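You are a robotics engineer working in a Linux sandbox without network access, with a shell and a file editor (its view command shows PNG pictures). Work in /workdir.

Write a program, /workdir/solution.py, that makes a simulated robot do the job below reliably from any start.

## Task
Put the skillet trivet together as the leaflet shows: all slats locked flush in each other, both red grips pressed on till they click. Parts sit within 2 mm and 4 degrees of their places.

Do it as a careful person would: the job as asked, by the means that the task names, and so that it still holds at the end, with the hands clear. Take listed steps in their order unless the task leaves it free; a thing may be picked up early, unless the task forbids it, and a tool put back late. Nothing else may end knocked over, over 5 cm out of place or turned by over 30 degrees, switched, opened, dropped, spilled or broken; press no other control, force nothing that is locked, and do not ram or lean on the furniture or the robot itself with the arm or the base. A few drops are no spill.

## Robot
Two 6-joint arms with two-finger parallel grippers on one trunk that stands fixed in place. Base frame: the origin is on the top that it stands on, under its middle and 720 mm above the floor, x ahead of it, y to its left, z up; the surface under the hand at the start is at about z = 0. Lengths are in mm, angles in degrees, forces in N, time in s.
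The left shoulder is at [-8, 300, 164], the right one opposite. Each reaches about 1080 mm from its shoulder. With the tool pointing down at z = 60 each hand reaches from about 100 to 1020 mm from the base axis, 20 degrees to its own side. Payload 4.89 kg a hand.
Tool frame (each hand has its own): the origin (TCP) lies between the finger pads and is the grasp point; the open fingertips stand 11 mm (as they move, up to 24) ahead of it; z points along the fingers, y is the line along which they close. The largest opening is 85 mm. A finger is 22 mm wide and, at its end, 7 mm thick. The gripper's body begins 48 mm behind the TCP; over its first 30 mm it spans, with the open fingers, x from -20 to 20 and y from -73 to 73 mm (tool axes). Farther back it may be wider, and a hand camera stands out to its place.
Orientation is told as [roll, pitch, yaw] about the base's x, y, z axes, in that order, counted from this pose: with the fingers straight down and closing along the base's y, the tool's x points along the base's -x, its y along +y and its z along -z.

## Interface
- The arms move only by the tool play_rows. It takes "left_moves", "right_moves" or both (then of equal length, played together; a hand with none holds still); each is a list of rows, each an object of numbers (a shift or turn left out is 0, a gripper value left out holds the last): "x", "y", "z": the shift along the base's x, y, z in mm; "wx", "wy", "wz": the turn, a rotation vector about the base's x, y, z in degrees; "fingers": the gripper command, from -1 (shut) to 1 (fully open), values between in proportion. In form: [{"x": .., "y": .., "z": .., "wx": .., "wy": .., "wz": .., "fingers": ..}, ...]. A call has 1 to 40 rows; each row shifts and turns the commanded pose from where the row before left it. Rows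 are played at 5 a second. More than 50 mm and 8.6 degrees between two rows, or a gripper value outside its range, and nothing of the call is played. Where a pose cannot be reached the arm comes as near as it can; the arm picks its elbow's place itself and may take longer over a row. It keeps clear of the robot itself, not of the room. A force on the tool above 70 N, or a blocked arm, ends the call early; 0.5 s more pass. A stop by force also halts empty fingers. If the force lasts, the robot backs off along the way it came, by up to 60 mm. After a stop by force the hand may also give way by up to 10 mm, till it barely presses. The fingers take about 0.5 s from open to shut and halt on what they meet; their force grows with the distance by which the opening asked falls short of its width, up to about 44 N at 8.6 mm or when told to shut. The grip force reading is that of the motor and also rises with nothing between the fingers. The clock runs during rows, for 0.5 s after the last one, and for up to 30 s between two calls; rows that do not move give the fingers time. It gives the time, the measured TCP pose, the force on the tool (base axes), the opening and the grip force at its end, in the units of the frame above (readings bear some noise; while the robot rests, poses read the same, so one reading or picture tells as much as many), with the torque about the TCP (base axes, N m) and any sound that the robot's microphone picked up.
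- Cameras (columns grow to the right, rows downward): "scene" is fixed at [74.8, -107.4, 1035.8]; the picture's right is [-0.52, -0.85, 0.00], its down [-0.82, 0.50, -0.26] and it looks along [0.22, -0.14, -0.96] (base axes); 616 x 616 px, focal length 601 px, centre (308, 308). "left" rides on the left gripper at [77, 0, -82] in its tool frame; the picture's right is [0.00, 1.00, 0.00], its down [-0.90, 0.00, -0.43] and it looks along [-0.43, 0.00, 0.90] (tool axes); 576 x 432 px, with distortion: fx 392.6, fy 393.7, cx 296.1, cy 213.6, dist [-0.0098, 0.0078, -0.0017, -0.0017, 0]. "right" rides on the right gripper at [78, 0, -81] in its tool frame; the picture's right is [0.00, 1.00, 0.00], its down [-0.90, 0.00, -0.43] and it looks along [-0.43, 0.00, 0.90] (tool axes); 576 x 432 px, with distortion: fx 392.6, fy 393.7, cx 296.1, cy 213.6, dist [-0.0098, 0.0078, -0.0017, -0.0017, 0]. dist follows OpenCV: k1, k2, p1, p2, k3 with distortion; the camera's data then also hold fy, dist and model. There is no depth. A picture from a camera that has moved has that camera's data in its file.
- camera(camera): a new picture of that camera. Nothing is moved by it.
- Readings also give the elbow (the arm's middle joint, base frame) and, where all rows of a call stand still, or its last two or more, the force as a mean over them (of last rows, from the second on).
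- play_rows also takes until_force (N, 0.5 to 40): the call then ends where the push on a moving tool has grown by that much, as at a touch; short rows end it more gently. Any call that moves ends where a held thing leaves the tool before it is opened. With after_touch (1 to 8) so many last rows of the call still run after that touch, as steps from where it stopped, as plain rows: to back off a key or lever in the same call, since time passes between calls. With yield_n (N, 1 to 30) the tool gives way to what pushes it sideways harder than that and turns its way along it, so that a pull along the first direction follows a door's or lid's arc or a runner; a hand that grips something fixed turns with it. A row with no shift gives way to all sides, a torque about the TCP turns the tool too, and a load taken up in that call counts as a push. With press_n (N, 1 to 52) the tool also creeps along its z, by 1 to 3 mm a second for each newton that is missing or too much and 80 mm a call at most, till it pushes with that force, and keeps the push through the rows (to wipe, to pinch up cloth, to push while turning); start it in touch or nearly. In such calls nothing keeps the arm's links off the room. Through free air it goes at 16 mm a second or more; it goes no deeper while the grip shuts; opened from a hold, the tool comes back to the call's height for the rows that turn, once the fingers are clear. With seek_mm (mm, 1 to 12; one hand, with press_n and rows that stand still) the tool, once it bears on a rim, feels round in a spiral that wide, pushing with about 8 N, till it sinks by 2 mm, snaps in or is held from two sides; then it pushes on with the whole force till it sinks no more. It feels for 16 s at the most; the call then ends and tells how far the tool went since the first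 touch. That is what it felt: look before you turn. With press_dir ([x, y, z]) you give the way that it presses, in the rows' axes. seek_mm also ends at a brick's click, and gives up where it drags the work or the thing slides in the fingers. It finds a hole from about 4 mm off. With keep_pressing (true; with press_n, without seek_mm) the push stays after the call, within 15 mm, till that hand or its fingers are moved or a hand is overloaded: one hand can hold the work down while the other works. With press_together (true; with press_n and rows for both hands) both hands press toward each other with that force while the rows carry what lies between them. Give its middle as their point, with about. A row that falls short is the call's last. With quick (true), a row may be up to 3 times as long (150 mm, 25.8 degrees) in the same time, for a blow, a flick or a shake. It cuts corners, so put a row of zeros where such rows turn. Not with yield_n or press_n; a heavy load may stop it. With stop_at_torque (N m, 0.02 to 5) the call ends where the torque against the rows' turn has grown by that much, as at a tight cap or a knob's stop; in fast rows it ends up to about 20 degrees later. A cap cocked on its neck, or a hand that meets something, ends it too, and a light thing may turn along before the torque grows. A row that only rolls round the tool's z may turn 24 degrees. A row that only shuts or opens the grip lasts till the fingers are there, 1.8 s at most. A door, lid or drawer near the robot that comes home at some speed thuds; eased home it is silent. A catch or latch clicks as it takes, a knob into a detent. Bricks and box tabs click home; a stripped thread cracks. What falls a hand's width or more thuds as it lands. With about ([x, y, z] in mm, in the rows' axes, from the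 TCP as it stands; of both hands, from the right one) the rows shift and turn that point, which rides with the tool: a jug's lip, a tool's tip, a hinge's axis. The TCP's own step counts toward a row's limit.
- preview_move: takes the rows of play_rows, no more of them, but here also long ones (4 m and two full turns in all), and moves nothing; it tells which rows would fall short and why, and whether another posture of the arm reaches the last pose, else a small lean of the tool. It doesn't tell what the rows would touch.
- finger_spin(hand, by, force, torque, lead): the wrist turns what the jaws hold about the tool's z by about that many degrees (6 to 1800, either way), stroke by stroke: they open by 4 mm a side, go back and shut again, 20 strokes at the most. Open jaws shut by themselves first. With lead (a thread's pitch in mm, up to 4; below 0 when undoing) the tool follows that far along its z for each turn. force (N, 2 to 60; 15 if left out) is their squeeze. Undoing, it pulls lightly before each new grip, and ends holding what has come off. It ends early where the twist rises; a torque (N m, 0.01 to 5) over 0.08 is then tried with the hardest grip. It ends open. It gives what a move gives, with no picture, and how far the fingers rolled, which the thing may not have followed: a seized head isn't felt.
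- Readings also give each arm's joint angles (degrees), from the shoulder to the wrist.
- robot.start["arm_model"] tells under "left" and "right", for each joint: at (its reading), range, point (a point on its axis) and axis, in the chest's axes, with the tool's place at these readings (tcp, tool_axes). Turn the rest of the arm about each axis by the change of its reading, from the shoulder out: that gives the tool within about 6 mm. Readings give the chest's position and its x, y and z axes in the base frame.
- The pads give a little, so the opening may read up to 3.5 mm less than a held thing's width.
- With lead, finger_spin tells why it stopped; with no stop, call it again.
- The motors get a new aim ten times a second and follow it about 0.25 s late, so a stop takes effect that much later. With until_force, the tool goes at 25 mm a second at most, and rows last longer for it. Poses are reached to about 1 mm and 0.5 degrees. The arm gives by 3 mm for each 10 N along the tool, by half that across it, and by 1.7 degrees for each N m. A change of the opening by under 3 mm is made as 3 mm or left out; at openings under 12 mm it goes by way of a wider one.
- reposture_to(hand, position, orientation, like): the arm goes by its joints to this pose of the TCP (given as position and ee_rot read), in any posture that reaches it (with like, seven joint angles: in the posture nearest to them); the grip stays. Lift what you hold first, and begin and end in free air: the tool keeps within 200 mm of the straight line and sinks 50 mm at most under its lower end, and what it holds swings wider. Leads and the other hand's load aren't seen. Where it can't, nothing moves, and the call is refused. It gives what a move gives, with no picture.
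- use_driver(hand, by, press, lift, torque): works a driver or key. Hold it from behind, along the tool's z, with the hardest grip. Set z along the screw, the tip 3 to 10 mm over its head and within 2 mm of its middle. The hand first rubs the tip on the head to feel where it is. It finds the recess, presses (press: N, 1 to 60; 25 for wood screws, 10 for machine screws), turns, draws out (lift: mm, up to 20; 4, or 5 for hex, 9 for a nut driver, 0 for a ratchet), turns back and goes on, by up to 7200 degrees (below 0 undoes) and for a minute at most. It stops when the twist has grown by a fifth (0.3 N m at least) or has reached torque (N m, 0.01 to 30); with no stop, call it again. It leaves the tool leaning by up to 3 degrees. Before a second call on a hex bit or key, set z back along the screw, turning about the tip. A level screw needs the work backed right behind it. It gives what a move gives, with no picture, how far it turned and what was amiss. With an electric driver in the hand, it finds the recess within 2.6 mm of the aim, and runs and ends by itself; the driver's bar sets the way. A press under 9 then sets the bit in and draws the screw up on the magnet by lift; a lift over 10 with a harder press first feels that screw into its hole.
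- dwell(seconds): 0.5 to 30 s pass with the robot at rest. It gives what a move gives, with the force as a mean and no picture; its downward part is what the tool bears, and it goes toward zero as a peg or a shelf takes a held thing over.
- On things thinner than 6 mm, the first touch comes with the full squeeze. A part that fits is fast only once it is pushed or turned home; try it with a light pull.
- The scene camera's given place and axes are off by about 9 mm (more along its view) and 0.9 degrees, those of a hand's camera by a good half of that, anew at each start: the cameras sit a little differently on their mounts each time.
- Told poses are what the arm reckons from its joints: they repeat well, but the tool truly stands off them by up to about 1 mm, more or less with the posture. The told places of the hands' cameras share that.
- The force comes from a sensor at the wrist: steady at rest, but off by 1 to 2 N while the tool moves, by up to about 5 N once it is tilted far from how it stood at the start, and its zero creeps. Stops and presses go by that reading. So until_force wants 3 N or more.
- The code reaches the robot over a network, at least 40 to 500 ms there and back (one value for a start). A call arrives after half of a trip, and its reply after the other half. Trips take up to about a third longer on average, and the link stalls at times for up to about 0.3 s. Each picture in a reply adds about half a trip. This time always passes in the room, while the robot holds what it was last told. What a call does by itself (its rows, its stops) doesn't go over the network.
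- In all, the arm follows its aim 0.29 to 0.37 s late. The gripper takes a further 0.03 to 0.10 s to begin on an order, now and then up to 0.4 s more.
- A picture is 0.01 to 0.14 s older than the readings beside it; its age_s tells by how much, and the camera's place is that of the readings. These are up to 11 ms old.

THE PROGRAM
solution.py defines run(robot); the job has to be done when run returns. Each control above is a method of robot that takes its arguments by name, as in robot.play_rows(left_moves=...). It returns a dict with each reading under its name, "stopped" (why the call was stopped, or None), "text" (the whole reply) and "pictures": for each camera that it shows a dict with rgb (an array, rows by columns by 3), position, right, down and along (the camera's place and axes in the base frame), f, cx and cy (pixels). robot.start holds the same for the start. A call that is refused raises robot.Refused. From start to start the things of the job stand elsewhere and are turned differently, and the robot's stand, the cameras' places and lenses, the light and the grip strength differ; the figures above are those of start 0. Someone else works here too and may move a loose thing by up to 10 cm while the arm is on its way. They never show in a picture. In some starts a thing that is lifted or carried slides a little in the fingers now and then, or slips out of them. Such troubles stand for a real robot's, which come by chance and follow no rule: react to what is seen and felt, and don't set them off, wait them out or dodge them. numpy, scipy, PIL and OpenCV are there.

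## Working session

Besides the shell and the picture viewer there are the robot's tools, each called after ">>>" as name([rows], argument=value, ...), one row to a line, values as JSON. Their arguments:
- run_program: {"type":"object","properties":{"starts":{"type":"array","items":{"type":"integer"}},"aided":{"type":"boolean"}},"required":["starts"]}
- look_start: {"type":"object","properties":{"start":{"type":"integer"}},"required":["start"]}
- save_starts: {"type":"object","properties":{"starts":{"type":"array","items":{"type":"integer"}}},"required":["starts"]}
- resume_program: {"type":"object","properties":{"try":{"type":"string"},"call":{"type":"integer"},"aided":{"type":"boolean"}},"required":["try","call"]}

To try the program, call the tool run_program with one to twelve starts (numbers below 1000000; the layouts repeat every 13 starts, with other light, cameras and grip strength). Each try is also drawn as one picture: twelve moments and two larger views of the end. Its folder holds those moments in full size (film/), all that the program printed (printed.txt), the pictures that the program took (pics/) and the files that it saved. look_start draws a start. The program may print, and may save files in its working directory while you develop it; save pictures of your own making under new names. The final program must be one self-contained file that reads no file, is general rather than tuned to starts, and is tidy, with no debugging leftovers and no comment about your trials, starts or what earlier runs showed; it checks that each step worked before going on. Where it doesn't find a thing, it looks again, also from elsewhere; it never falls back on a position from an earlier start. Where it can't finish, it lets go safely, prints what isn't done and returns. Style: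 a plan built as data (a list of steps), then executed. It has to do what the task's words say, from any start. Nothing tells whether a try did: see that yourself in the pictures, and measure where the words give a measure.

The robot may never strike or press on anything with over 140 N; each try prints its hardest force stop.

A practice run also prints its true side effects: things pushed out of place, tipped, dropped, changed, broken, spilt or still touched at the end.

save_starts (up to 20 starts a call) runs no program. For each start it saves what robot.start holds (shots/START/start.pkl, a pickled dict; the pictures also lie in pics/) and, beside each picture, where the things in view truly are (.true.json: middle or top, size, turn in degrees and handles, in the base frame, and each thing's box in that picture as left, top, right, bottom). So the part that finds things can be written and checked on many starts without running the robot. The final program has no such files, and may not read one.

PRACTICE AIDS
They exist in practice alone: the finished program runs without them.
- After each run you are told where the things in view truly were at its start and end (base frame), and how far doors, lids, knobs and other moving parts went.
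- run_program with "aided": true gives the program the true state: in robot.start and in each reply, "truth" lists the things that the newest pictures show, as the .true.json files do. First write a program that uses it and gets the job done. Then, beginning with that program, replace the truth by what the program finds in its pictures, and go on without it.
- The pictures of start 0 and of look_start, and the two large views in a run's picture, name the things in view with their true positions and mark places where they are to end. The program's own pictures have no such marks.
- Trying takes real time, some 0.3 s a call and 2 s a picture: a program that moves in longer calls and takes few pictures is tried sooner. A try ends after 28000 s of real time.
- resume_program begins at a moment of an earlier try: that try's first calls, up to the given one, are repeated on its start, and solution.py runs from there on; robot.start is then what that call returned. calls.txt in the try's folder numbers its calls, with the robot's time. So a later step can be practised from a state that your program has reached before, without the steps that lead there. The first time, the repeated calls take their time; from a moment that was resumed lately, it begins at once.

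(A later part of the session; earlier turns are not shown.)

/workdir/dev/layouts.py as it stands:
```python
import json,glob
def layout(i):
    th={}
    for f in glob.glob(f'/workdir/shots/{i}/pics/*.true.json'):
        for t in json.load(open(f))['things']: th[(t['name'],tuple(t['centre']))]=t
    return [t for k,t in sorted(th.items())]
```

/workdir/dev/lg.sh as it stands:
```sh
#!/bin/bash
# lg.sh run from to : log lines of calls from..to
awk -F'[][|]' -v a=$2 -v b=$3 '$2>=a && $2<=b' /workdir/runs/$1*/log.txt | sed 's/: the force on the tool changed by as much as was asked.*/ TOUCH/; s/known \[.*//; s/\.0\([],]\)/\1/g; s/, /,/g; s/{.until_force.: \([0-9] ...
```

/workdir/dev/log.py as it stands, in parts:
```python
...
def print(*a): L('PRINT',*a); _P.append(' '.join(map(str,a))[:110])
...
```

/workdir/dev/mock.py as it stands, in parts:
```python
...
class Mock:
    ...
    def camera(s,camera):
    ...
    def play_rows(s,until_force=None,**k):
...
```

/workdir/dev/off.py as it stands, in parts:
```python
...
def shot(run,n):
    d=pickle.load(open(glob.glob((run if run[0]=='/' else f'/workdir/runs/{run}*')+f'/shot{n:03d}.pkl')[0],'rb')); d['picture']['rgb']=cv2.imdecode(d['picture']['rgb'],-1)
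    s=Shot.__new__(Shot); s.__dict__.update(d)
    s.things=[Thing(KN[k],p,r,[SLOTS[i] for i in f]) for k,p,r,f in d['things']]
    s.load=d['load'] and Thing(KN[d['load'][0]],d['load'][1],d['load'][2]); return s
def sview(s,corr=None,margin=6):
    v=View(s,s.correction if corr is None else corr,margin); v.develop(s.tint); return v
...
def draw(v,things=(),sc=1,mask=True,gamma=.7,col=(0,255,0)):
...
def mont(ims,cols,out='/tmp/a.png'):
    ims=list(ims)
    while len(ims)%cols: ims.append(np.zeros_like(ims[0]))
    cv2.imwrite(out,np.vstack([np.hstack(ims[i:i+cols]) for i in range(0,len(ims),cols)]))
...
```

```bash
cd /workdir; cat dev/log.py; cat dev/inject.py; W=200 dev/lg.sh 013_start0 416 440;  W=200 dev/lg.sh 013_start0 490 540
```

```text
# ---- dev logging (not part of the final program)
import sys,pickle,time,os
np.set_printoptions(precision=2,suppress=True,linewidth=200)
_L=open('log.txt','w',buffering=1); _t0=time.time(); _S={'n':0,'calls':0,'clock':0,'truth':None,'shots':[]}
import builtins
_print=builtins.print
def L(*a): _print(f"[{_S['calls']}|{_S['clock']:.0f}]",*a,file=_L)
def st(T): return np.r_[T[:3,3],tool_angles(T)].round(1).tolist()
def nm(t): return ''.join(w[0] for w in t.kind.name.split())+('' if t.roll==0 else f'/{t.roll}')+f"({t.middle[0]:.1f},{t.middle[1]:.1f},{t.middle[2]:.1f})@{heading(t.pose):.1f}"
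class Spy:
    def __init__(s,r): s.r=r; s.start=r.start; s.Refused=r.Refused
    def __getattr__(s,name):
        def f(**kw):
            rep=_S['hook'](s.r,name,kw) if _S.get('hook') else getattr(s.r,name)(**kw); _S['calls']+=1
            if rep.get('clock'): _S['clock']=rep['clock']
            if rep.get('truth'): _S['truth']=rep['truth']
            if name=='preview_move':
                if 'fall short' in rep['text']: L('PREVIEW',rep['text'][:200])
            elif name!='camera':
                h='left' if 'left_moves' in kw else 'right'; rows=kw.get(h+'_moves',[])
                ex=[l for l in rep['text'].split('\n') if l.startswith('heard')]
                L(' ',h[0],len(rows),{k:v for k,v in kw.items() if not k.endswith('moves')} or '',rep[h+'_position'],rep[h+'_ee_rot'],'F',rep[h+'_ft_force'],'gap',rep[h+'_finger_gap'],(rep['stopped'] or '')[:110],ex or '')
            return rep
        return f
def wrap(cls,name,after):
    f=getattr(cls,name)
    def g(*a,**k):
        t=time.process_time(); r=f(*a,**k); after(r,time.process_time()-t,*a,**k); return r
    setattr(cls,name,g)
def terr(t):
    best=None
    for q in _S['truth'] or []:
        n={'trivet plate':'plate','trivet grip':'red grip'}.get(q['name'],q['name'])
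        if n==t.kind.name:
            e=np.r_[t.middle[:2]-q['centre'][:2],wrapped(heading(t.pose)-q['yaw']-(90 if t.kind==GRIP else 0),180)]
            if best is None or norm(e[:2])<norm(best[:2]): best=e
    return '' if best is None else f'err{best.round(1).tolist()}'
def _shot(r,dt,s,arm,tool=None):
    if tool is None:
        r.n=_S['n']; _S['n']+=1; L('SHOT',r.n,arm.hand,st(r.tool))
        d=dict(vars(r)); d['picture']=dict(r.picture); d['picture']['rgb']=cv2.imencode('.png',np.asarray(r.picture['rgb']))[1]
        d.update(correction=s.tracker.correction(arm.hand),tint=s.tints[arm.hand],truth=_S['truth'],things=[(t.kind.name,t.pose,t.roll,[SLOTS.index(k) for k in t.filled]) for t in s.things],load=arm.load and (arm.load.kind.name,arm.load.pose,arm.load.roll))
        pickle.dump(d,open(f'shot{r.n:03d}.pkl','wb'))
wrap(Scene,'shoot',_shot)
wrap(Scene,'watch_plate',lambda r,dt,s,v,*a:L('   plate',r and f'{r.in_view:.2f} {r.support:.2f} {nm(s.plate)} {terr(s.plate)}','known' if s.plate_known else 'UNKNOWN',s.tracker.correction(v.hand),s.tracker.mount_spread(v.hand).max().round(2)))
wrap(Scene,'watch_parts',lambda r,dt,s,v,*a:L('   parts',len(r),'of',len(s.parts),'hints',len(s.hints),f'{dt:.1f}s'))
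wrap(Scene,'add',lambda r,dt,s,p,*a:L('   +',nm(p),terr(p)))
wrap(Scene,'lose',lambda r,dt,s,p:L('   -',nm(p),'lost',len(s.lost)))
wrap(Planner,'route',lambda r,dt,s,arm,goal,round_other:(r is None or len(r)>2 or dt>.5) and L('  route',arm.hand,st(goal),None if r is None else len(r),round_other,f'{dt:.1f}s'))
wrap(Planner,'park',lambda r,dt,s,arm,*a:L('  park',arm.hand,r,f'{dt:.1f}s'))
_P=[]
def print(*a): L('PRINT',*a); _P.append(' '.join(map(str,a))[:110])
wrap(Handler,'pick',lambda r,dt,s,ways:L('NO PICK',len(ways)) if r is None else L('PICKED',r.arm.hand,nm(r.part),f'cost {r.cost:.1f}','grasp',st(r.grasp),'open',r.opening))
wrap(Job,'aim',lambda r,dt,s,arm,slot:L('AIM',SLOTS.index(slot),st(r),'now',st(arm.tool)))
wrap(Job,'press',lambda r,dt,s,slot:L('PRESS',r and r.hand,s.readings['snapped']))
def _seated(r,dt,s,view,slot):
    part=Thing(slot.kind,s.seen(view,s.plate)@slot_pose(slot)); f=fit(view,part,(1.5,1.0,0.4,0.3,0.3,0.7))
    L('CHECK',SLOTS.index(slot),bool(r),f'{f.in_view:.2f} {f.support:.2f} ends {f.ends_found},{f.ends_missing}',pose_twist(inverse(part.pose)@f.thing.pose))
wrap(Scene,'shows_seated',_seated)
for _n in 'set_down hand_over turn_over rescue clear_away looks_free recover'.split():
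    wrap(Handler,_n,lambda r,dt,s,*a,_n=_n,**k:L(_n.upper(),r if isinstance(r,(bool,np.bool_)) else '',f'{dt:.1f}s'))
_locate=locate
def locate(views,lost,*a):
    t=time.process_time(); r=_locate(views,lost,*a); L('LOCATE',len(views),nm(lost),'->',r and (nm(r),round(np.degrees(np.arcsin(r.pose[2,0])),1),terr(r)),f'{time.process_time()-t:.1f}s'); return r
wrap(Chooser,'staging',lambda r,dt,s,p,t:L('STAGING',nm(p),[(w.arm.hand,round(w.cost),nm(w.target)) for w in r[:2]],f'{dt:.1f}s'))
_run=run
_attempt=attempt
def attempt(job,step,refused):
    L('STEP',step.name); _S['step']=step.name; ok=_attempt(job,step,refused)
    return ok
wrap(Job,'__init__',lambda r,dt,s,robot:_S.update(job=s))
def dump(name):
    j=_S['job']; room=j.scene.room; rd={k:v for k,v in j.arms[0].readings.items()}
    pickle.dump(dict(height=room.height,outline=room.outline,things=[(t.kind.name,t.pose,t.roll,[SLOTS.index(k) for k in t.filled]) for t in j.scene.things],readings=rd,mounts=[a.mount for a in j.arms],state=j.scene.tracker.state[:12]),open(name,'wb'))
wrap(Survey,'find_parts',lambda r,dt,s:(dump('survey.pkl'),L('SURVEY done',len(s.scene.parts))))
def run(robot):
    try: _run(Spy(robot))
    finally: dump('end.pkl'); _print(len(_P)-1,'troubles;',_P[-2:],_S['n'],'shots; real',round(time.time()-_t0),'cpu',round(time.process_time()))
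# ---- dev only: drops a carried part on purpose, to try the recovery
def _hook(r,name,kw):
    h='left' if 'left_moves' in kw else 'right'; rows=kw.get(h+'_moves',[]); j=_S['job']; arm=j.arms[HANDS.index(h)]
    mode=_S.get('armed')
    if name!='play_rows' or not mode or arm.load is None or len(rows)<6 or len(kw)>1: return getattr(r,name)(**kw)
    path=arm.held(arm.tool)[0].middle+np.cumsum([[q.get(a,0) for a in 'xyz'] for q in rows],0); d=norm((path-j.plate.middle)[:,:2])
    k=np.flatnonzero(d<mode)
    if not len(k): return r.play_rows(**kw)
    k=max(min(k[0]-1,len(rows)-4),1); rows=[dict(q) for q in rows[:k+3]]; rows[k]['fingers']=0.2; rows+=[{'x':0.},{'x':0.},{'z':40.},{'x':0.},{'fingers':-1.},{'x':0.},{'x':0.}]
    _S['armed']=None; L('INJECTED DROP',nm(arm.held(arm.tool)[0])); rep=r.play_rows(**{h+'_moves':rows[:40]}); rep['stopped']='stopped: the held thing left the tool'; return rep
_S['hook']=_hook
_aim=Job.aim
def aim(s,arm,slot):
    _S['armed']=INJECT.pop(SLOTS.index(slot),None)
    try: return _aim(s,arm,slot)
    finally: _S['armed']=None
Job.aim=aim
INJECT={1:90,3:600,5:90,7:110,9:600,11:90,12:600}
[416|700]   r 2  [395.5,-280.2,79] [0,-0.5,-78.8] F [0,0.2,-0.5] gap 12.0  
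[417|701]   r 2  [394.7,-278.2,79] [-0.1,0.2,-78.8] F [0.2,0.4,0.3] gap 12.0  
[418|702]   r 2  [394.9,-279.5,78.8] [-0.1,0.2,-78.8] F [-0.2,0.5,-0.2] gap 12.0  
[419|703]   r 2  [394.9,-279.7,79.8] [-0.1,0.2,-78.8] F [-0.2,-0.1,-0.5] gap 12.0  
[419|703] AIM 11 [394.5,-279.5,41.3,-0,-0,-78.9] now [394.9,-279.7,79.8,-0.1,0.2,-78.8]
[420|706]   r 9 uf12 [395.1,-279.7,56] [-0.1,0.2,-78.8] F [-0.3,1.2,0.3] gap 12.0  
[420|706]    - sds(395,-279.5,33.6)@101.2 lost 1
[421|707]   r 3  [395.1,-279.7,56.1] [-0.1,0.2,-78.8] F [-0.3,1.6,0.7] gap 21.6  
[422|708]   r 2  [395,-279.6,71.5] [-0.1,0.2,-78.8] F [-0.2,0.5,-0.1] gap 21.6  
[423|710]   r 3  [395,-279.6,71.5] [-0.1,0.2,-78.8] F [-0.3,0.4,-0.2] gap 0.0  
[425|712]   r 2  [394,-279,73.5] [-0.1,0.2,-78.8] F [-0.3,0.4,-0.4] gap 0.0  
[426|714]   r 20 uf15 [395.1,-279.1,61.8] [-0.1,0.2,-78.8] F [-1,0,2.4] gap 0.0 stopped in row 10 (right hand) TOUCH
[427|718]   r 12 {'press_n': 6,'press_dir': [0,0,-1]} [394.7,-279.3,61.7] [-0.1,-0.1,-78.8] F [-2.5,-1.5,5.1] gap 0.0  
[428|719]   r 14 uf10 [394.7,-279.4,61.7] [-0.1,0,-78.8] F [-2.4,0.1,2] gap 0.0 stopped in row 3 (right hand) TOUCH
[429|724]   r 24 {'press_n': 6,'press_dir': [0,0,-1]} [394.9,-280.1,62] [-0.2,-0.2,-78.8] F [-2.6,-3.2,5.7] gap 0.0  
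[430|726]   r 15 uf10 [394.6,-279.6,62.2] [-0.1,0,-78.8] F [-1,0.6,2.4] gap 0.0 stopped in row 4 (right hand) TOUCH
[431|727]   r 2  [394.6,-278.6,91] [-0.1,0,-78.8] F [0.2,0.1,-1.2] gap 0.0  
[431|727] PRESS None False
[433|731]   r 12  [359.5,-115,339.9] [-0.1,11.8,-5.4] F [-0.4,1.1,0] gap 0.0  
[434|731] SHOT 56 right [359.5,-115,339.9,-0.1,11.8,-5.4]
[434|731]    plate 0.69 1.00 p(311.3,-295.3,4.0)@11.1 err[0.3,-0.3,0.1] 
[434|731]    parts 1 of 2 hints 5 0.1s
[436|736]   r 7  [552.7,-236.7,339.7] [0.3,24.3,-16.2] F [-0.6,-0.2,-0.6] gap 0.0  
[437|736] SHOT 57 right [552.7,-236.7,339.7,0.3,24.3,-16.2]
[437|736]    plate 0.46 0.98 p(311.2,-295,4.0)@11.2 err[0.2,0,0.2] 
[437|736]    parts 1 of 2 hints 2 0.2s
[439|740]   r 4  [541.6,-331.3,340.1] [0.3,23.8,-31.5] F [-0.2,0.2,-0.1] gap 0.0  
[440|740] SHOT 58 right [541.6,-331.3,340.1,0.3,23.8,-31.5]
[440|740]    plate 0.46 0.98 p(311.4,-294.8,4.0)@11.2 err[0.4,0.2,0.2] 
[440|740]    parts 2 of 2 hints 3 0.3s
[490|819]   r 3  [394.9,-278.1,55.4] [0.4,-0.4,-78.8] F [-0.5,-0.2,0.8] gap 21.6  
[491|820]   r 2  [395.1,-278.3,72.3] [0.4,-0.4,-78.8] F [-0.7,-0.3,0.4] gap 21.6  
[492|822]   r 3  [395.2,-278.3,72.2] [0.4,-0.4,-78.8] F [-0.9,-0.2,0.2] gap 0.0  
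[494|823]   r 2  [394.3,-279,73.2] [0,0,-78.8] F [-0.8,-0.2,-0.4] gap 0.0  
[495|826]   r 20 uf15 [394.9,-278.5,62.1] [0,0,-78.8] F [-0.4,-0.2,2.2] gap 0.0 stopped in row 10 (right hand) TOUCH
[496|829]   r 12 {'press_n': 6,'press_dir': [0,0,-1]} [394,-279,61.6] [-0.1,-0.2,-78.8] F [-3.2,-2.9,6.3] gap 0.0  
[497|830]   r 14 uf10 [394,-278.9,61.8] [-0.1,0,-78.8] F [-0.9,-0.6,2.6] gap 0.0 stopped in row 3 (right hand) TOUCH
[498|836]   r 24 {'press_n': 6,'press_dir': [0,0,-1]} [394.1,-279,61.6] [-0.1,-0.2,-78.8] F [-3,-3.4,6.4] gap 0.0  
[499|837]   r 14 uf10 [394.1,-279,61.7] [-0.1,-0.1,-78.8] F [-1.7,-0.6,3.1] gap 0.0 stopped in row 3 (right hand) TOUCH
[500|838]   r 2  [394.4,-278.4,90.6] [0,0,-78.8] F [-0.3,-0.4,0.2] gap 0.0  
[500|838] PRESS None False
[502|842]   r 8  [556.1,-262.8,340.5] [0.2,23.8,-50.4] F [-0.9,0.1,-0.9] gap 0.0  
[503|842] SHOT 66 right [556.1,-262.8,340.5,0.2,23.8,-50.4]
[503|842]    plate 0.60 0.98 p(311.7,-295.5,4.0)@11.2 err[0.7,-0.5,0.2] 
[503|842]    parts 1 of 2 hints 4 0.1s
[505|848]   r 13  [473.8,-354.3,340.2] [-0.4,24.5,-143.5] F [-1.7,0.6,0.5] gap 0.0  
[506|848] SHOT 67 right [473.8,-354.3,340.2,-0.4,24.5,-143.5]
[506|848]    plate 0.40 0.97 p(311.4,-295.1,4.0)@11.1 err[0.4,-0.1,0.1] 
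[506|848]    parts 1 of 2 hints 1 0.1s
[508|851]   r 4  [548.8,-328.7,340.4] [0.3,11.5,-153.3] F [-0.6,0.1,0] gap 0.0  
[509|851] SHOT 68 right [548.8,-328.7,340.4,0.3,11.5,-153.3]
[509|851]    plate 0.34 0.96 p(311.3,-295.1,4.0)@11.2 err[0.3,-0.1,0.2] 
[509|851]    parts 1 of 2 hints 5 0.1s
[511|854]   r 3  [533,-293.1,340.2] [-0.1,0.3,-152.4] F [-0.6,-0.5,-0.3] gap 0.0  
[512|854] SHOT 69 right [533,-293.1,340.2,-0.1,0.3,-152.4]
[512|854]    plate 0.46 0.97 p(311.2,-295.1,4.0)@11.1 err[0.2,-0.1,0.1] 
[512|854]    parts 1 of 2 hints 5 0.2s
[512|854] LOCATE 4 sds(395.1,-278.4,33.2)@-78.8 -> ('sds/90(391.9,-267,48.0)@-69.7',np.float64(16.4),'err[-4.1,11,9.3]') 0.4s
[514|859]   r 6  [512.8,-500.5,379.6] [0,0,-177.4] F [-0.7,0.5,0] gap 0.0  
[514|859]   park right True 0.4s
[516|863]   l 15  [361.2,-360.3,230.5] [0,0,22.1] F [1.4,1.2,0.8] gap 25.9  
[517|863] SHOT 70 left [361.2,-360.3,230.5,0,0,22.1]
[519|870]   l 24  [440,-227.1,230.6] [0,-0.1,-154.4] F [0.7,0.5,1.5] gap 25.9  
[520|870] SHOT 71 left [440,-227.1,230.6,0,-0.1,-154.4]
[520|870] LOCATE 6 sds/90(391.9,-267,48.0)@-69.7 -> ('sds/90(382.2,-287.7,6.4)@-81.0',np.float64(0.1),'err[-13.8,-9.7,-2]') 0.3s
[520|870] PRINT seat part 12,a short dark slat: the fingers can't get at the fallen short dark slat
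[522|875]   l 11  [596.5,110.4,379.2] [0.3,0,-124.8] F [1.1,0,1.6] gap 25.9  
[522|875]   park left True 0.1s
[524|876]   r 2  [513.4,-499.8,380.3] [0.1,0,-177.3] F [0.1,-0.1,0.2] gap 0.0  
[524|876]   park right True 0.1s
[524|876] RECOVER  0.2s
[526|881]   r 15  [299.7,-338.5,230.2] [-0.2,24,-91.9] F [-1.1,-0.2,0] gap 0.0  
[527|881] SHOT 72 right [299.7,-338.5,230.2,-0.2,24,-91.9]
[527|881]    plate 0.59 1.00 p(311.1,-295,4.0)@11.1 err[0.1,-0,0.1] 
[527|881]    parts 0 of 2 hints 1 0.1s
[527|881] CHECK 11 True 1.00 0.80 ends 2,0 [ 0.53  0.96  0.11 -0.06 -0.01  0.  ]
[527|881]   route right [394.5,-278.6,72.9,0,0,-78.9] 3 False 0.1s
[529|884]   r 5  [351.5,-407.2,82.7] [-0.3,20.3,-103.2] F [-1.8,-0.3,-0.6] gap 0.0  
[531|886]   r 7  [394.4,-278.6,73.6] [0.2,-0.2,-78.8] F [0,0,0.4] gap 0.0  
[532|889]   r 20 uf15 [394.8,-278.7,61.9] [0.1,-0.1,-78.8] F [-1.6,-0.6,3.7] gap 0.0 stopped in row 10 (right hand) TOUCH
[533|892]   r 12 {'press_n': 6,'press_dir': [0,0,-1]} [394.9,-280,61.9] [0.1,-0.3,-78.8] F [-3.3,-3.7,7.2] gap 0.0  
[534|894]   r 14 uf10 [394.8,-279.9,62] [0.2,-0.4,-78.8] F [-0.9,-0.4,3.5] gap 0.0 stopped in row 4 (right hand) TOUCH
[535|899]   r 24 {'press_n': 6,'press_dir': [0,0,-1]} [394.8,-280.1,61.8] [-0.1,-0.3,-78.8] F [-1.6,-3.2,6.7] gap 0.0  
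[536|901]   r 14 uf10 [394.6,-279.5,61.3] [-0.2,-0.1,-78.8] F [-1,-0.4,0.3] gap 0.0 stopped in row 3 (right hand) TOUCH
[537|902]   r 2  [394.4,-278.7,91.8] [-0.1,-0.2,-78.8] F [-0.9,-0.2,-0.5] gap 0.0  
[537|902] PRESS None False
[539|905]   r 7  [491.2,-281.1,340.3] [0.1,11.8,-89.9] F [0.1,-0.3,-0.3] gap 0.0  
[540|905] SHOT 73 right [491.2,-281.1,340.3,0.1,11.8,-89.9]
[540|905]    plate 0.70 0.97 p(311,-295.2,4.0)@11.1 err[-0,-0.2,0.1] 
[540|905]    parts 0 of 2 hints 0 0.1s
```

```bash
cd /workdir; ls runs/013_start0 | grep -v shot | head -20; W=200 dev/lg.sh 013_start0 400 416; cat > /tmp/t.py <<'E'
exec(open('/workdir/dev/off.py').read())
for n in (53,55,56,65,66,72,73,100,214):
    try: s=shot('013_start0',n)
    except Exception as e: print(n,e); continue
    print(n,[(t['name'],t['centre'],t['yaw'],{k:v for k,v in t.items() if k not in('name','centre','yaw','box','size')}) for t in s.truth or [] if 'short dark' in t['name'] or 'plate' in t['name']])
ims=[draw(sview(shot('013_start0',n)),[],sc=1,mask=False) for n in (55,56,70,71,72,73)]
mont(ims,3)
E
python3 /tmp/t.py
```

```text
calls.txt
end.pkl
film
film.png
log.txt
pics
printed.txt
solution.py
survey.pkl
[400|675]   l 16  [330.6,-308.3,229.6] [0,24.2,16.9] F [2.3,0.2,0.1] gap 0.0  
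[401|675] SHOT 53 left [330.6,-308.3,229.6,0,24.2,16.9]
[401|675]    plate 0.57 1.00 p(312.1,-294.6,4.0)@11.1 err[1.1,0.4,0.1] 
[401|675]    parts 0 of 3 hints 2 0.1s
[401|675] CHECK 10 True 1.00 0.85 ends 2,0 [-0.62  0.01 -0.1  -0.01  0.02 -0.09]
[401|675] STEP seat part 12,a short dark slat
[402|677]   r 3  [289.5,-227.9,620.9] [-0.1,0.2,7] F [-0.2,0.7,-0.3] gap 25.9  
[402|677]   route right [325.6,-603.8,79.2,0,0,-90.1] 3 False 0.0s
[404|681]   l 14  [597.4,110.3,380.1] [-0.1,-0.3,56.6] F [0.9,0.2,1.2] gap 0.0  
[404|681]   park left True 0.3s
[406|686]   r 19  [381.7,-668.3,89.7] [0,0,-96.6] F [-0.2,1,0.6] gap 25.9  
[408|688]   r 3  [326,-604.1,79.4] [0.1,-0.1,-90.2] F [-0.3,0.6,0.2] gap 25.9  
[409|688] SHOT 54 right [326,-604.1,79.4,0.1,-0.1,-90.2]
[409|688]    plate None 
[409|688]    parts 1 of 3 hints 1 0.1s
[409|688]    - sds(325.7,-603.8,11.0)@89.9 lost 1
[410|691]   r 10 uf8 [325.6,-604.1,33.2] [0.1,0,-90.2] F [-0.9,0.2,0] gap 25.9  
[411|692]   r 3  [325.5,-604,33.4] [0.1,0,-89.7] F [-0.4,0.6,0.3] gap 12.0  
[412|694]   r 3  [325.3,-603.5,79.1] [0.1,0,-89.7] F [-0.9,0.4,-0.4] gap 12.0  
[412|694] PICKED right sds(325.7,-603.8,11.0)@89.9 cost 8.8 grasp [0,0,22.2,0,0,180] open 26
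[414|698]   r 14  [395.1,-278.5,79] [0,0.3,-79.4] F [-0.6,0.1,0.6] gap 12.0  
[415|698] SHOT 55 right [395.1,-278.5,79,0,0.3,-79.4]
[415|698]    plate 0.17 0.98 p(311.5,-295.3,4.0)@11.1 err[0.5,-0.3,0.1] 
[416|700]   r 2  [395.5,-280.2,79] [0,-0.5,-78.8] F [0,0.2,-0.5] gap 12.0  
53 [('trivet plate', [311.0, -295.0, 10.0], 11.0, {'tilt': 0, 'foot_top_z': [0.0, 19.0]}), ('short dark slat', [326.0, -604.0, 11.0], -90.0, {'tilt': 0, 'foot_top_z': [0.0, 22.0]}), ('short dark slat', [228.0, -311.0, 19.0], -79.0, {'tilt': 0, 'foot_top_z': [8.0, 30.0]})]
55 [('trivet plate', [311.0, -295.0, 10.0], 11.0, {'tilt': 0, 'foot_top_z': [0.0, 19.0]}), ('short dark slat', [396.0, -278.0, 57.0], -79.0, {'tilt': 0, 'foot_top_z': [45.0, 68.0]}), ('short dark slat', [228.0, -311.0, 19.0], -79.0, {'tilt': 0, 'foot_top_z': [8.0, 30.0]})]
56 [('trivet plate', [311.0, -295.0, 10.0], 11.0, {'tilt': 0, 'foot_top_z': [0.0, 19.0]}), ('short dark slat', [396.0, -277.0, 26.0], -79.0, {'tilt': 23, 'foot_top_z': [14.0, 39.0]}), ('short dark slat', [228.0, -311.0, 19.0], -79.0, {'tilt': 0, 'foot_top_z': [8.0, 30.0]})]
65 [('trivet plate', [311.0, -295.0, 10.0], 11.0, {'tilt': 0, 'foot_top_z': [0.0, 19.0]}), ('short dark slat', [395.0, -277.0, 58.0], 101.0, {'tilt': 1, 'foot_top_z': [46.0, 69.0]}), ('short dark slat', [228.0, -311.0, 19.0], -79.0, {'tilt': 0, 'foot_top_z': [8.0, 30.0]})]
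66 [('trivet plate', [311.0, -295.0, 10.0], 11.0, {'tilt': 0, 'foot_top_z': [0.0, 19.0]}), ('short dark slat', [396.0, -278.0, 26.0], 101.0, {'tilt': 23, 'foot_top_z': [14.0, 39.0]}), ('short dark slat', [228.0, -311.0, 19.0], -79.0, {'tilt': 0, 'foot_top_z': [8.0, 30.0]})]
72 [('trivet plate', [311.0, -295.0, 10.0], 11.0, {'tilt': 0, 'foot_top_z': [0.0, 19.0]}), ('short dark slat', [396.0, -278.0, 26.0], 101.0, {'tilt': 23, 'foot_top_z': [14.0, 39.0]}), ('short dark slat', [228.0, -311.0, 19.0], -79.0, {'tilt': 0, 'foot_top_z': [8.0, 30.0]})]
73 [('trivet plate', [311.0, -295.0, 10.0], 11.0, {'tilt': 0, 'foot_top_z': [0.0, 19.0]}), ('short dark slat', [395.0, -278.0, 19.0], 101.0, {'tilt': 0, 'foot_top_z': [8.0, 30.0]}), ('short dark slat', [228.0, -311.0, 19.0], -79.0, {'tilt': 0, 'foot_top_z': [8.0, 30.0]})]
100 [('trivet plate', [311.0, -295.0, 10.0], 11.0, {'tilt': 0, 'foot_top_z': [0.0, 19.0]}), ('short dark slat', [395.0, -278.0, 19.0], 101.0, {'tilt': 0, 'foot_top_z': [8.0, 30.0]}), ('short dark slat', [228.0, -311.0, 19.0], -79.0, {'tilt': 0, 'foot_top_z': [8.0, 30.0]})]
214 [('trivet plate', [311.0, -295.0, 10.0], 11.0, {'tilt': 0, 'foot_top_z': [0.0, 19.0]}), ('short dark slat', [395.0, -278.0, 19.0], 101.0, {'tilt': 0, 'foot_top_z': [8.0, 30.0]}), ('short dark slat', [228.0, -311.0, 19.0], -79.0, {'tilt': 0, 'foot_top_z': [8.0, 30.0]})]
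```

View /tmp/a.png

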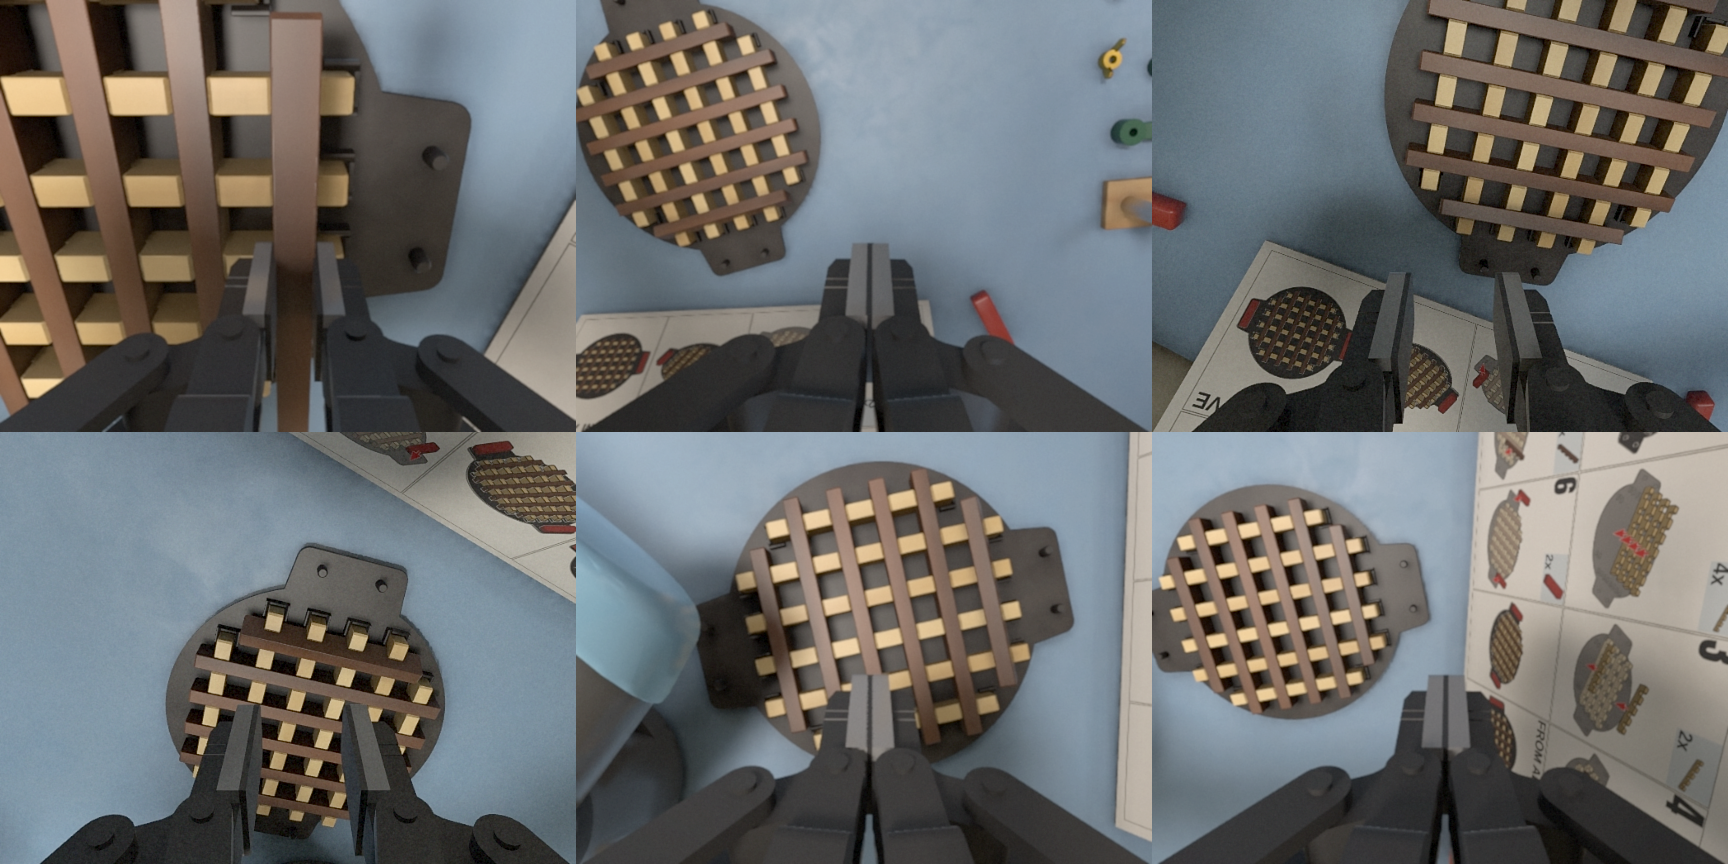

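```bash
cd /workdir; for s in 9 12 8 11 5 7; do echo == $s; grep -E "PRINT|LOCATE|RESCUE|HAND_OVER|TURN_OVER|PRESS None|CLEAR_AWAY" runs/013_start$s/log.txt | cut -c1-170 | head -24; done
```

```text
== 9
[79|130] PRINT seat part 1, a long pale slat: the fingers met something beside the long pale slat
[314|506] PRESS None False
[330|527] LOCATE 4 lds(272.1,-307.3,33.6)@-0.6 -> ('lds/90(270.8,-305.3,36.1)@-0.5', np.float64(0.2), 'err[-1.2, -1.3, -0.5]') 0.4s
[338|540] LOCATE 6 lds/90(270.8,-305.3,36.1)@-0.5 -> ('lds/90(271.5,-305.2,36.1)@-0.2', np.float64(0.3), 'err[-0.5, -1.2, -0.2]') 0.3s
[344|553] PRINT seat part 7, a long dark slat: the fingers didn't get hold of the long dark slat
[345|554] PRINT seat part 7, a long dark slat: stopped in row 3 (left hand): the held thing left the tool; the commanded pose is now the measured one
[375|598] LOCATE 4 lds(272.1,-307.3,33.6)@-0.6 -> ('lds/90(264.8,-302.6,12.2)@-0.9', np.float64(3.0), 'err[-7.2, 1.4, -0.9]') 0.4s
[385|617] LOCATE 6 lds/90(264.8,-302.6,12.2)@-0.9 -> ('lds/90(269.8,-303.9,36.2)@-0.4', np.float64(0.5), 'err[-2.2, 0.1, -0.4]') 0.3s
[394|640] PRINT seat part 7, a long dark slat: the fingers didn't get hold of the long dark slat
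[423|678] LOCATE 4 lds(272.1,-307.3,33.6)@-0.6 -> ('lds/90(270.6,-305.2,36.5)@-0.4', np.float64(0.2), 'err[-1.4, -1.2, -0.4]') 0.4s
[433|692] LOCATE 6 lds/90(270.6,-305.2,36.5)@-0.4 -> ('lds/90(271.7,-305.1,36.1)@-0.3', np.float64(0.2), 'err[-0.3, -1.1, -0.3]') 0.3s
[444|712] PRINT seat part 7, a long dark slat: the fingers didn't get hold of the long dark slat
[445|713] PRINT seat part 7, a long dark slat: stopped in row 3 (left hand): the held thing left the tool; the commanded pose is now the measured one
[475|754] LOCATE 4 lds(272.1,-307.3,33.6)@-0.6 -> ('lds/90(280.3,-304.3,34.8)@1.2', np.float64(-16.8), 'err[8.3, 0.7, 1.2]') 0.4s
[489|775] LOCATE 6 lds/90(280.3,-304.3,34.8)@1.2 -> ('lds/90(273.9,-306.0,36.3)@-0.3', np.float64(-0.5), 'err[1.9, -1.0, -0.3]') 0.2s
[498|791] PRINT seat part 7, a long dark slat: the fingers didn't get hold of the long dark slat
[499|792] PRINT seat part 7, a long dark slat: stopped in row 3 (left hand): the held thing left the tool; the commanded pose is now the measured one
[531|836] LOCATE 4 lds(272.1,-307.3,33.6)@-0.6 -> ('lds/90(275.5,-303.7,36.2)@-0.9', np.float64(-2.6), 'err[3.5, -0.7, -0.9]') 0.4s
[543|855] LOCATE 6 lds/90(275.5,-303.7,36.2)@-0.9 -> ('lds/90(271.9,-303.9,35.7)@-0.1', np.float64(0.1), 'err[-0.1, -0.9, -0.1]') 0.3s
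[552|875] PRINT seat part 7, a long dark slat: the fingers didn't get hold of the long dark slat
[581|915] LOCATE 4 lds(272.1,-307.3,33.6)@-0.6 -> ('lds/90(271.5,-302.1,35.6)@-0.8', np.float64(0.1), 'err[-0.5, 0.9, -0.8]') 0.4s
[589|930] LOCATE 6 lds/90(271.5,-302.1,35.6)@-0.8 -> ('lds/90(272.4,-302.5,36.0)@-0.7', np.float64(0.2), 'err[0.4, 0.5, -0.7]') 0.3s
[595|941] PRINT seat part 7, a long dark slat: the fingers didn't get hold of the long dark slat
[601|950] PRINT Not done: seat part 7, a long dark slat; seat part 8, a long dark slat; seat part 9, a long dark slat; seat part 10, a long dark slat; seat part 11, a sho
== 12
[339|612] PRINT seat part 10, a long dark slat: the long dark slat slipped out of the left hand
[364|670] CLEAR_AWAY False 1.5s
[393|729] LOCATE 4 lds(-172.4,-251.7,11.0)@-19.1 -> None 0.3s
[594|1154] PRINT seat part 10, a long dark slat: no long dark slat is to be seen
[705|1358] PRINT seat part 10, a long dark slat: no long dark slat is to be seen
[796|1529] PRINT seat part 10, a long dark slat: no long dark slat is to be seen
[901|1729] PRINT seat part 10, a long dark slat: no long dark slat is to be seen
[990|1883] PRINT seat part 10, a long dark slat: no long dark slat is to be seen
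[1091|2077] PRINT seat part 10, a long dark slat: no long dark slat is to be seen
[1167|2222] PRINT seat part 10, a long dark slat: no long dark slat is to be seen
[1246|2364] PRINT seat part 10, a long dark slat: no long dark slat is to be seen
[1254|2379] PRINT Not done: seat part 10, a long dark slat; seat part 11, a short dark slat; seat part 12, a short dark slat; seat part 13, a red grip; seat part 14, a re
== 8
[469|734] PRINT seat part 13, a red grip: the red grip didn't go into its slot
[501|781] PRINT seat part 13, a red grip: the slot is out of this arm's reach
[521|809] PRINT seat part 13, a red grip: the slot is out of this arm's reach
[540|836] PRINT seat part 13, a red grip: the slot is out of this arm's reach
[564|871] PRINT seat part 13, a red grip: the slot is out of this arm's reach
[587|904] PRINT seat part 13, a red grip: the slot is out of this arm's reach
[610|937] PRINT seat part 13, a red grip: the slot is out of this arm's reach
[633|970] PRINT seat part 13, a red grip: the slot is out of this arm's reach
[659|1007] PRINT seat part 13, a red grip: the slot is out of this arm's reach
[670|1024] PRINT Not done: seat part 13, a red grip; seat part 14, a red grip; look the trivet over
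== 11
[105|164] PRINT seat part 1, a long pale slat: stopped in row 1 (left hand): the force on the tool passed its limit at 70 N (the readings are from after the stop); the co
[181|266] PRINT seat part 3, a long pale slat: the long pale slat slipped out of the left hand
[291|435] PRINT seat part 6, a short pale slat: the fingers met something beside the short pale slat
[323|482] PRINT seat part 6, a short pale slat: the fingers met something beside the short pale slat
[354|526] PRINT seat part 6, a short pale slat: the fingers met something beside the short pale slat
[505|738] PRINT seat part 10, a long dark slat: the long dark slat slipped out of the left hand
[554|815] HAND_OVER  1.4s
[562|829] TURN_OVER True 2.8s
[656|955] PRINT seat part 13, a red grip: the red grip slipped out of the left hand
[724|1044] PRINT The trivet is put together.
== 5
[172|359] PRINT seat part 3, a long pale slat: the long pale slat didn't go into its slot
[407|806] PRESS None False
[419|826] LOCATE 4 lds(349.6,-257.0,33.9)@177.1 -> ('lds/90(343.8,-259.5,36.9)@-1.6', np.float64(2.4), 'err[-5.2, -2.5, 1.4]') 0.4s
[425|838] LOCATE 6 lds/90(343.8,-259.5,36.9)@-1.6 -> ('lds/90(347.6,-258.0,36.3)@-2.9', np.float64(0.0), 'err[-1.4, -1.0, 0.1]') 0.2s
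[440|869] RESCUE  1.1s
[445|876] PRINT seat part 10, a long dark slat: the long dark slat isn't flush in its slot
[610|1173] PRINT The trivet is put together.
== 7
[114|206] PRINT seat part 2, a long pale slat: the long pale slat slipped out of the left hand
[213|380] PRINT seat part 6, a short pale slat: the fingers met something beside the short pale slat
[233|420] PRINT seat part 6, a short pale slat: the fingers met something beside the short pale slat
[258|463] PRINT seat part 6, a short pale slat: the short pale slat slipped out of the left hand
[302|541] HAND_OVER  0.9s
[308|553] TURN_OVER True 2.1s
[558|972] PRINT The trivet is put together.
```

```bash
cd /workdir; W=170 dev/lg.sh 013_start9 292 346 | grep -v -E "parts|plate N"; cat > /tmp/t.py <<'E'
exec(open('/workdir/dev/off.py').read())
import re,sys
def tr(run,ns,name):
    for n in ns:
        s=shot(run,n); print(n,[(t['centre'],t['yaw'],t['tilt'],t['foot_top_z']) for t in s.truth or [] if name in t['name'] or 'plate' in t['name']])
E
cat >> dev/off.py <<'E'
def tr(run,ns,name):
    for n in ns:
        s=shot(run,n); print(n,[(t['centre'],t['yaw'],t['tilt'],t['foot_top_z']) for t in s.truth or [] if name in t['name'] or 'plate' in t['name']])
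E
```

```text
[292|467]   l 18  [147.5,-34,80.2] [-0.2,0.1,-90.1] F [0.2,-0.4,0.4] gap 25.9  
[293|467] SHOT 38 left [147.5,-34,80.2,-0.2,0.1,-90.1]
[294|469]   l 2  [147.3,-34.1,79] [-0.2,0.1,-90.1] F [-0.1,-0.7,0.1] gap 25.9  
[294|469]    - lds(147.2,-68.2,11.0)@89.7 lost 1
[295|472]   l 10 uf8 [147.6,-34.1,33] [-0.2,0.2,-90.1] F [0,-0.2,0.1] gap 25.9  
[296|473]   l 3  [147.6,-34.1,33.1] [0,-0.2,-90.1] F [0.6,-1,0.9] gap 11.9  
[297|475]   l 3  [147.6,-34.2,79.3] [0,-0.3,-90.1] F [0,-0.7,-0.9] gap 11.9  
[297|475] PICKED left lds(147.2,-68.2,11.0)@89.7 cost 10.1 grasp [34,-0,22.2,0,0,180] open 26
[299|477]   r 4  [355.8,-368.4,500.2] [0.1,0,176] F [0.8,-0.3,0.6] gap 0.0  
[299|477]   park right True 0.4s
[301|481]   l 13  [306.3,-308,78.7] [0,0,179.3] F [-0.2,-0.2,0.2] gap 11.9  
[302|481] SHOT 39 left [306.3,-308,78.7,0,0,179.3]
[302|481]    plate 0.36 0.96 p(271.7,-358.6,4.0)@-90.4 err[0.7,0.4,-0.4] 
[302|481] AIM 6 [305.9,-307.9,40.9,-0.1,-0,179.6] now [306.3,-308,78.7,0,0,179.3]
[303|483]   l 8 uf12 [306.3,-307.7,55.7] [0,0,179.4] F [0.6,-0.4,-0.2] gap 11.9  
[303|483]    - lds(272.1,-307.3,33.6)@-0.6 lost 1
[304|485]   l 3  [306.3,-307.7,55.7] [0,0,179.4] F [0.5,-0.3,0.1] gap 22.0  
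[305|486]   l 2  [306.2,-307.8,72] [0,0,179.4] F [-0.2,-0.2,-0.8] gap 22.0  
[306|488]   l 3  [306.2,-307.7,71.9] [0,0,179.4] F [-0.2,-0.1,-1] gap 0.0  
[308|490]   l 2  [271.5,-307.4,72.7] [0.1,0.1,179.8] F [-0.1,-0.1,0] gap 0.0  
[309|493]   l 20 uf15 [272,-308.5,61.2] [0.1,0,179.8] F [1.2,-2.2,1.7] gap 0.0 stopped in row 12 (left hand) TOUCH
[310|496]   l 12 {'press_n': 6,'press_dir': [0,0,-1]} [271.4,-308.7,60.6] [0.3,0.2,179.8] F [-2.6,-3.5,6.2] gap 0.0  
[311|498]   l 14 uf10 [271.5,-308.8,60.7] [0.3,0.2,179.7] F [-0.1,-1.3,1.5] gap 0.0 stopped in row 5 (left hand) TOUCH
[312|503]   l 24 {'press_n': 6,'press_dir': [0,0,-1]} [271.1,-308.7,60.6] [0.2,0.2,179.7] F [-2.8,-3.9,5.3] gap 0.0  
[313|505]   l 14 uf10 [271.7,-308.6,60.9] [0.1,0.1,179.7] F [-1.2,-2.2,1.7] gap 0.0 stopped in row 4 (left hand) TOUCH
[314|506]   l 2  [272.4,-307.7,90.3] [0.2,0.2,179.7] F [-0.3,-0.2,-0.7] gap 0.0  
[314|506] PRESS None False
[314|506]   route right [355.5,-472.2,500,0,0,156.1] None True 0.5s
[316|510]   r 9  [512.9,-340.2,500.4] [-0.1,0,-124] F [0.6,0.2,0.5] gap 0.0  
[316|510]   park right True 0.7s
[318|513]   l 7  [336.8,-319.8,340.4] [0.1,0,143.6] F [-0.1,-0.3,-0.3] gap 0.0  
[319|513] SHOT 40 left [336.8,-319.8,340.4,0.1,-0,143.6]
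[319|513]    plate 0.97 0.91 p(271.9,-358.4,4.0)@-90.5 err[0.9,0.6,-0.5] 
[321|516]   l 5  [367.7,-248.8,339.4] [-0.1,0,171.8] F [0,-0.8,0] gap 0.0  
[322|516] SHOT 41 left [367.7,-248.8,339.4,-0.1,0,171.8]
[322|516]    plate 0.93 0.96 p(271.7,-358.1,4.0)@-90.4 err[0.7,0.9,-0.4] 
[324|521]   r 8  [417.3,-550.2,379.8] [-0.2,-0.1,-154] F [0.8,0.7,0.6] gap 0.0  
[324|521]   park right True 0.1s
[326|522]   l 3  [422.9,-236,339.6] [-0.2,0.1,177.8] F [-0.5,-0.3,0.1] gap 0.0  
[327|522] SHOT 42 left [422.9,-236,339.6,-0.2,0.1,177.8]
[327|522]    plate 0.82 0.97 p(271.8,-357.9,4.0)@-90.3 err[0.8,1.1,-0.3] 
[329|527]   r 10  [454,-554.3,340.5] [0.4,23.9,-110.4] F [-0.7,-0.3,1.4] gap 0.0  
[330|527] SHOT 43 right [454,-554.3,340.5,0.4,23.9,-110.4]
[330|527]    plate 0.78 0.96 p(271.8,-358,4.0)@-90.3 err[0.8,1,-0.3] 
[330|527] LOCATE 4 lds(272.1,-307.3,33.6)@-0.6 -> ('lds/90(270.8,-305.3,36.1)@-0.5',np.float64(0.2),'err[-1.2,-1.3,-0.5]') 0.4s
[332|534]   r 22  [307.5,-441.6,228.8] [-0.2,12.4,43.3] F [0.9,0.2,0.4] gap 0.0  
[333|534] SHOT 44 right [307.5,-441.6,228.8,-0.2,12.4,43.3]
[335|538]   r 5  [359.8,-419.5,380.4] [0,-0.3,48.2] F [-0.1,0.2,0.4] gap 0.0  
[335|538]   park right True 0.3s
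[337|540]   l 10  [229.9,-240.6,230.1] [0.2,0.2,-115] F [0.4,-0.5,0.3] gap 0.0  
[338|540] SHOT 45 left [229.9,-240.6,230.1,0.2,0.2,-115]
[338|540] LOCATE 6 lds/90(270.8,-305.3,36.1)@-0.5 -> ('lds/90(271.5,-305.2,36.1)@-0.2',np.float64(0.3),'err[-0.5,-1.2,-0.2]') 0.3s
[339|543]   l 3  [230.1,-240.6,230.1] [0.1,0.1,-115] F [0.3,-0.2,0.2] gap 36.0  
[341|546]   l 10  [301.8,-305.3,120.6] [-0.1,0.1,-179.8] F [0.1,0,0.3] gap 36.0  
[342|547]   l 2  [301.7,-305.3,120.4] [-0.1,0.1,179.8] F [0,-0.1,0.1] gap 36.0  
[343|551]   l 13 uf8 [301.8,-305.8,55.5] [-0.1,0.1,179.8] F [-0.2,-0.3,0.1] gap 36.0  
[344|553]   l 3  [301.9,-306.9,60.3] [0.3,0.2,179.8] F [-0.2,-2.5,8.2] gap 0.0  
[344|553] PRINT seat part 7,a long dark slat: the fingers didn't get hold of the long dark slat
[345|554]   l 3  [302.1,-305.2,104.6] [-0.1,0.1,179.8] F [0.2,-0.1,-0.3] gap 0.0 stopped in row 3 (left hand): the held thing left the tool; the commanded pose is now the
[345|554] PRINT seat part 7,a long dark slat: stopped in row 3 (left hand): the held thing left the tool; the commanded pose is now the measured one
[346|555]   l 2  [302.3,-305.1,109.9] [-0.1,0.1,179.8] F [-0.3,0.1,-0.8] gap 0.0  
[346|555]   route left [527.8,149.9,380,0,0,-138.7] 3 True 0.1s
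```

```bash
cd /workdir; W=170 dev/lg.sh 013_start5 390 408 | grep -v -E "parts|plate N"; echo; W=170 dev/lg.sh 013_start5 157 173 | grep -v -E "parts|plate N"
```

```text
[390|772]   r 16  [318.4,-256.6,80.4] [-0.1,10,-3.5] F [0.5,-0.1,0.3] gap 12.0  
[391|772] SHOT 58 right [318.4,-256.6,80.4,-0.1,10,-3.5]
[391|772]    plate 0.25 0.99 p(346.6,-308.9,4.0)@86.8 err[0.6,0.1,-0.2] 
[392|774]   r 2  [318.4,-256.8,80.2] [0,10.1,-2.9] F [0.7,-0.2,-0.1] gap 12.0  
[393|776]   r 2  [318.5,-256.7,81.9] [0,10.1,-2.9] F [0.6,-0.1,0.3] gap 12.0  
[394|777]   r 2  [318.5,-256.9,80.9] [0,10.1,-2.9] F [0.8,0.3,0.3] gap 12.0  
[395|779]   r 2  [318.8,-255.3,80.6] [0,10.1,-2.9] F [0.9,0.5,0] gap 12.0  
[395|779] AIM 9 [318.8,-256.3,42.8,0,10,-3.2] now [318.8,-255.3,80.6,-0,10.1,-2.9]
[396|782]   r 8 uf12 [318.8,-255.4,57.5] [0,9.6,-2.9] F [0.6,0.4,2.1] gap 12.0  
[396|782]    - lds(349.6,-257,33.9)@177.1 lost 1
[397|784]   r 3  [318.9,-255.4,56.4] [0.4,10,-2.8] F [0.8,0.4,0.5] gap 21.6  
[398|785]   r 2  [318.6,-255.4,73.7] [0.4,10,-2.8] F [0.9,0.5,0.3] gap 22.0  
[399|787]   r 3  [318.6,-255.4,73.6] [0.4,10,-2.8] F [0.5,0.2,0.4] gap 0.0  
[401|789]   r 3  [349.4,-258.2,73.7] [0,0,-3.3] F [0.2,0,0.3] gap 0.0  
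[402|792]   r 20 uf15 [349.5,-258.2,62.1] [-0.1,0,-3.3] F [0.3,-1.4,2.2] gap 0.0 stopped in row 10 (right hand) TOUCH
[403|796]   r 12 {'press_n': 6,'press_dir': [0,0,-1]} [351.2,-258.5,61.9] [-0.2,-0.3,-3.3] F [2.7,-2.9,5.4] gap 0.0  
[404|797]   r 14 uf10 [350.7,-258.1,62.2] [-0.2,-0.4,-3.4] F [1.3,-1.6,2.2] gap 0.0 stopped in row 4 (right hand) TOUCH
[405|803]   r 24 {'press_n': 6,'press_dir': [0,0,-1]} [351.7,-258.4,61.9] [-0.2,-0.1,-3.4] F [4.1,-3.5,7.3] gap 0.0  
[406|805]   r 14 uf10 [350.8,-258.4,62.3] [-0.2,0,-3.3] F [0.5,-1.1,2.2] gap 0.0 stopped in row 4 (right hand) TOUCH
[407|806]   r 2  [349.2,-258.5,91.6] [-0.1,0,-3.3] F [0.6,-0.5,0] gap 0.0  
[407|806] PRESS None False

[157|332]   r 37  [303.9,-580.6,81.2] [0.2,0,-87.6] F [0.6,0.1,0.3] gap 25.6  
[158|332] SHOT 32 right [303.9,-580.6,81.2,0.2,0,-87.6]
[159|334]   r 2  [304.5,-580.9,78.8] [0.2,0,-87.6] F [0.1,0.5,0.4] gap 25.6  
[160|336]   r 2  [306.4,-581.3,78.7] [0.2,0,-87.6] F [0.2,0,0.3] gap 25.6  
[161|338]   r 2  [304.9,-580.9,78.8] [0.2,0,-87.6] F [0.2,0.2,0.6] gap 25.6  
[161|338]    - lps(306.2,-614,11.0)@-87.4 lost 1
[162|341]   r 10 uf8 [305.3,-581.5,32.9] [0.2,0,-87.6] F [0.1,-0.1,0.6] gap 25.6  
[163|342]   r 3  [305.2,-581.4,33.1] [0.1,0,-87.6] F [-0.1,-0.1,1.1] gap 12.0  
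[164|344]   r 3  [305.2,-580.9,79.5] [0.2,0,-87.6] F [0.1,-0.1,-0.2] gap 12.0  
[164|344] PICKED right lps(306.2,-614,11.0)@-87.4 cost 16.1 grasp [-34,0,22.2,0,0,0] open 26
[166|348]   r 13  [331.7,-275.4,78.5] [-0.2,0.3,-93.1] F [0.3,-0.2,0.1] gap 12.0  
[167|348] SHOT 33 right [331.7,-275.4,78.5,-0.2,0.3,-93.1]
[167|348]    plate 0.43 0.99 p(347,-309.4,4.0)@86.8 err[1,-0.4,-0.2] 
[168|351]   r 2  [331.8,-274.2,80.1] [-0.2,-0.5,-93.1] F [0.2,0.1,0.1] gap 12.0  
[169|352]   r 2  [331.9,-274.2,79.3] [-0.2,0.3,-93] F [0.2,-0.1,0] gap 12.0  
[170|354]   r 2  [332,-274.2,79.2] [-0.2,-0.4,-93.1] F [0.3,-0.1,0] gap 12.0  
[171|355]   r 2  [332,-274.1,79.1] [-0.2,0.3,-93] F [0.1,-0.1,0.1] gap 12.0  
[171|355] AIM 2 [332.1,-274.8,41.3,-0,-0,-93.2] now [332,-274.1,79.1,-0.2,0.3,-93]
[172|359]   r 14 uf12 [332,-274.2,46.3] [-0.2,0.3,-93.1] F [-0.4,-0.7,0.5] gap 12.0 stopped in row 14 (right hand) TOUCH
[172|359] PRINT seat part 3,a long pale slat: the long pale slat didn't go into its slot
[173|361]   r 3  [331.5,-274.1,95] [-0.3,0,-93.1] F [0.3,-0.1,-0.2] gap 12.0  
```

```bash
cd /workdir; sed -n 300,306p runs/013_start9/calls.txt | cut -c1-200; cat > solution.py <<'E'
import numpy as np
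def run(robot):
    S={'x':0.0}
    def go(tag,rows,pic=True,**k):
        r=robot.play_rows(left_moves=rows,**k)
        T=robot.camera(camera='scene')['truth'] if pic else []
        print(tag,r['left_position'],r['left_ft_force'],r['left_finger_gap'],(r['stopped'] or '')[:90],[(t['centre'],t['tilt'],t['foot_top_z']) for t in T if 'long dark' in t['name'] and abs(t['centre'][1]+308)<30 and abs(t['centre'][0]-272)<30])
        return r
    f=lambda g:[{'fingers':2*g/85-1},S,S]
    print(robot.start['left_position'])
    go('start',[S])
    for k in range(3):
        go('open',f(15.5)); r=go('shut',f(0))
        if r['left_finger_gap']<8: break
E
```

```text
300 477.2 s preview_move
301 480.6 s play_rows
302 480.8 s camera
303 483.4 s play_rows
304 485.1 s play_rows
305 486.3 s play_rows
306 488.3 s play_rows
```

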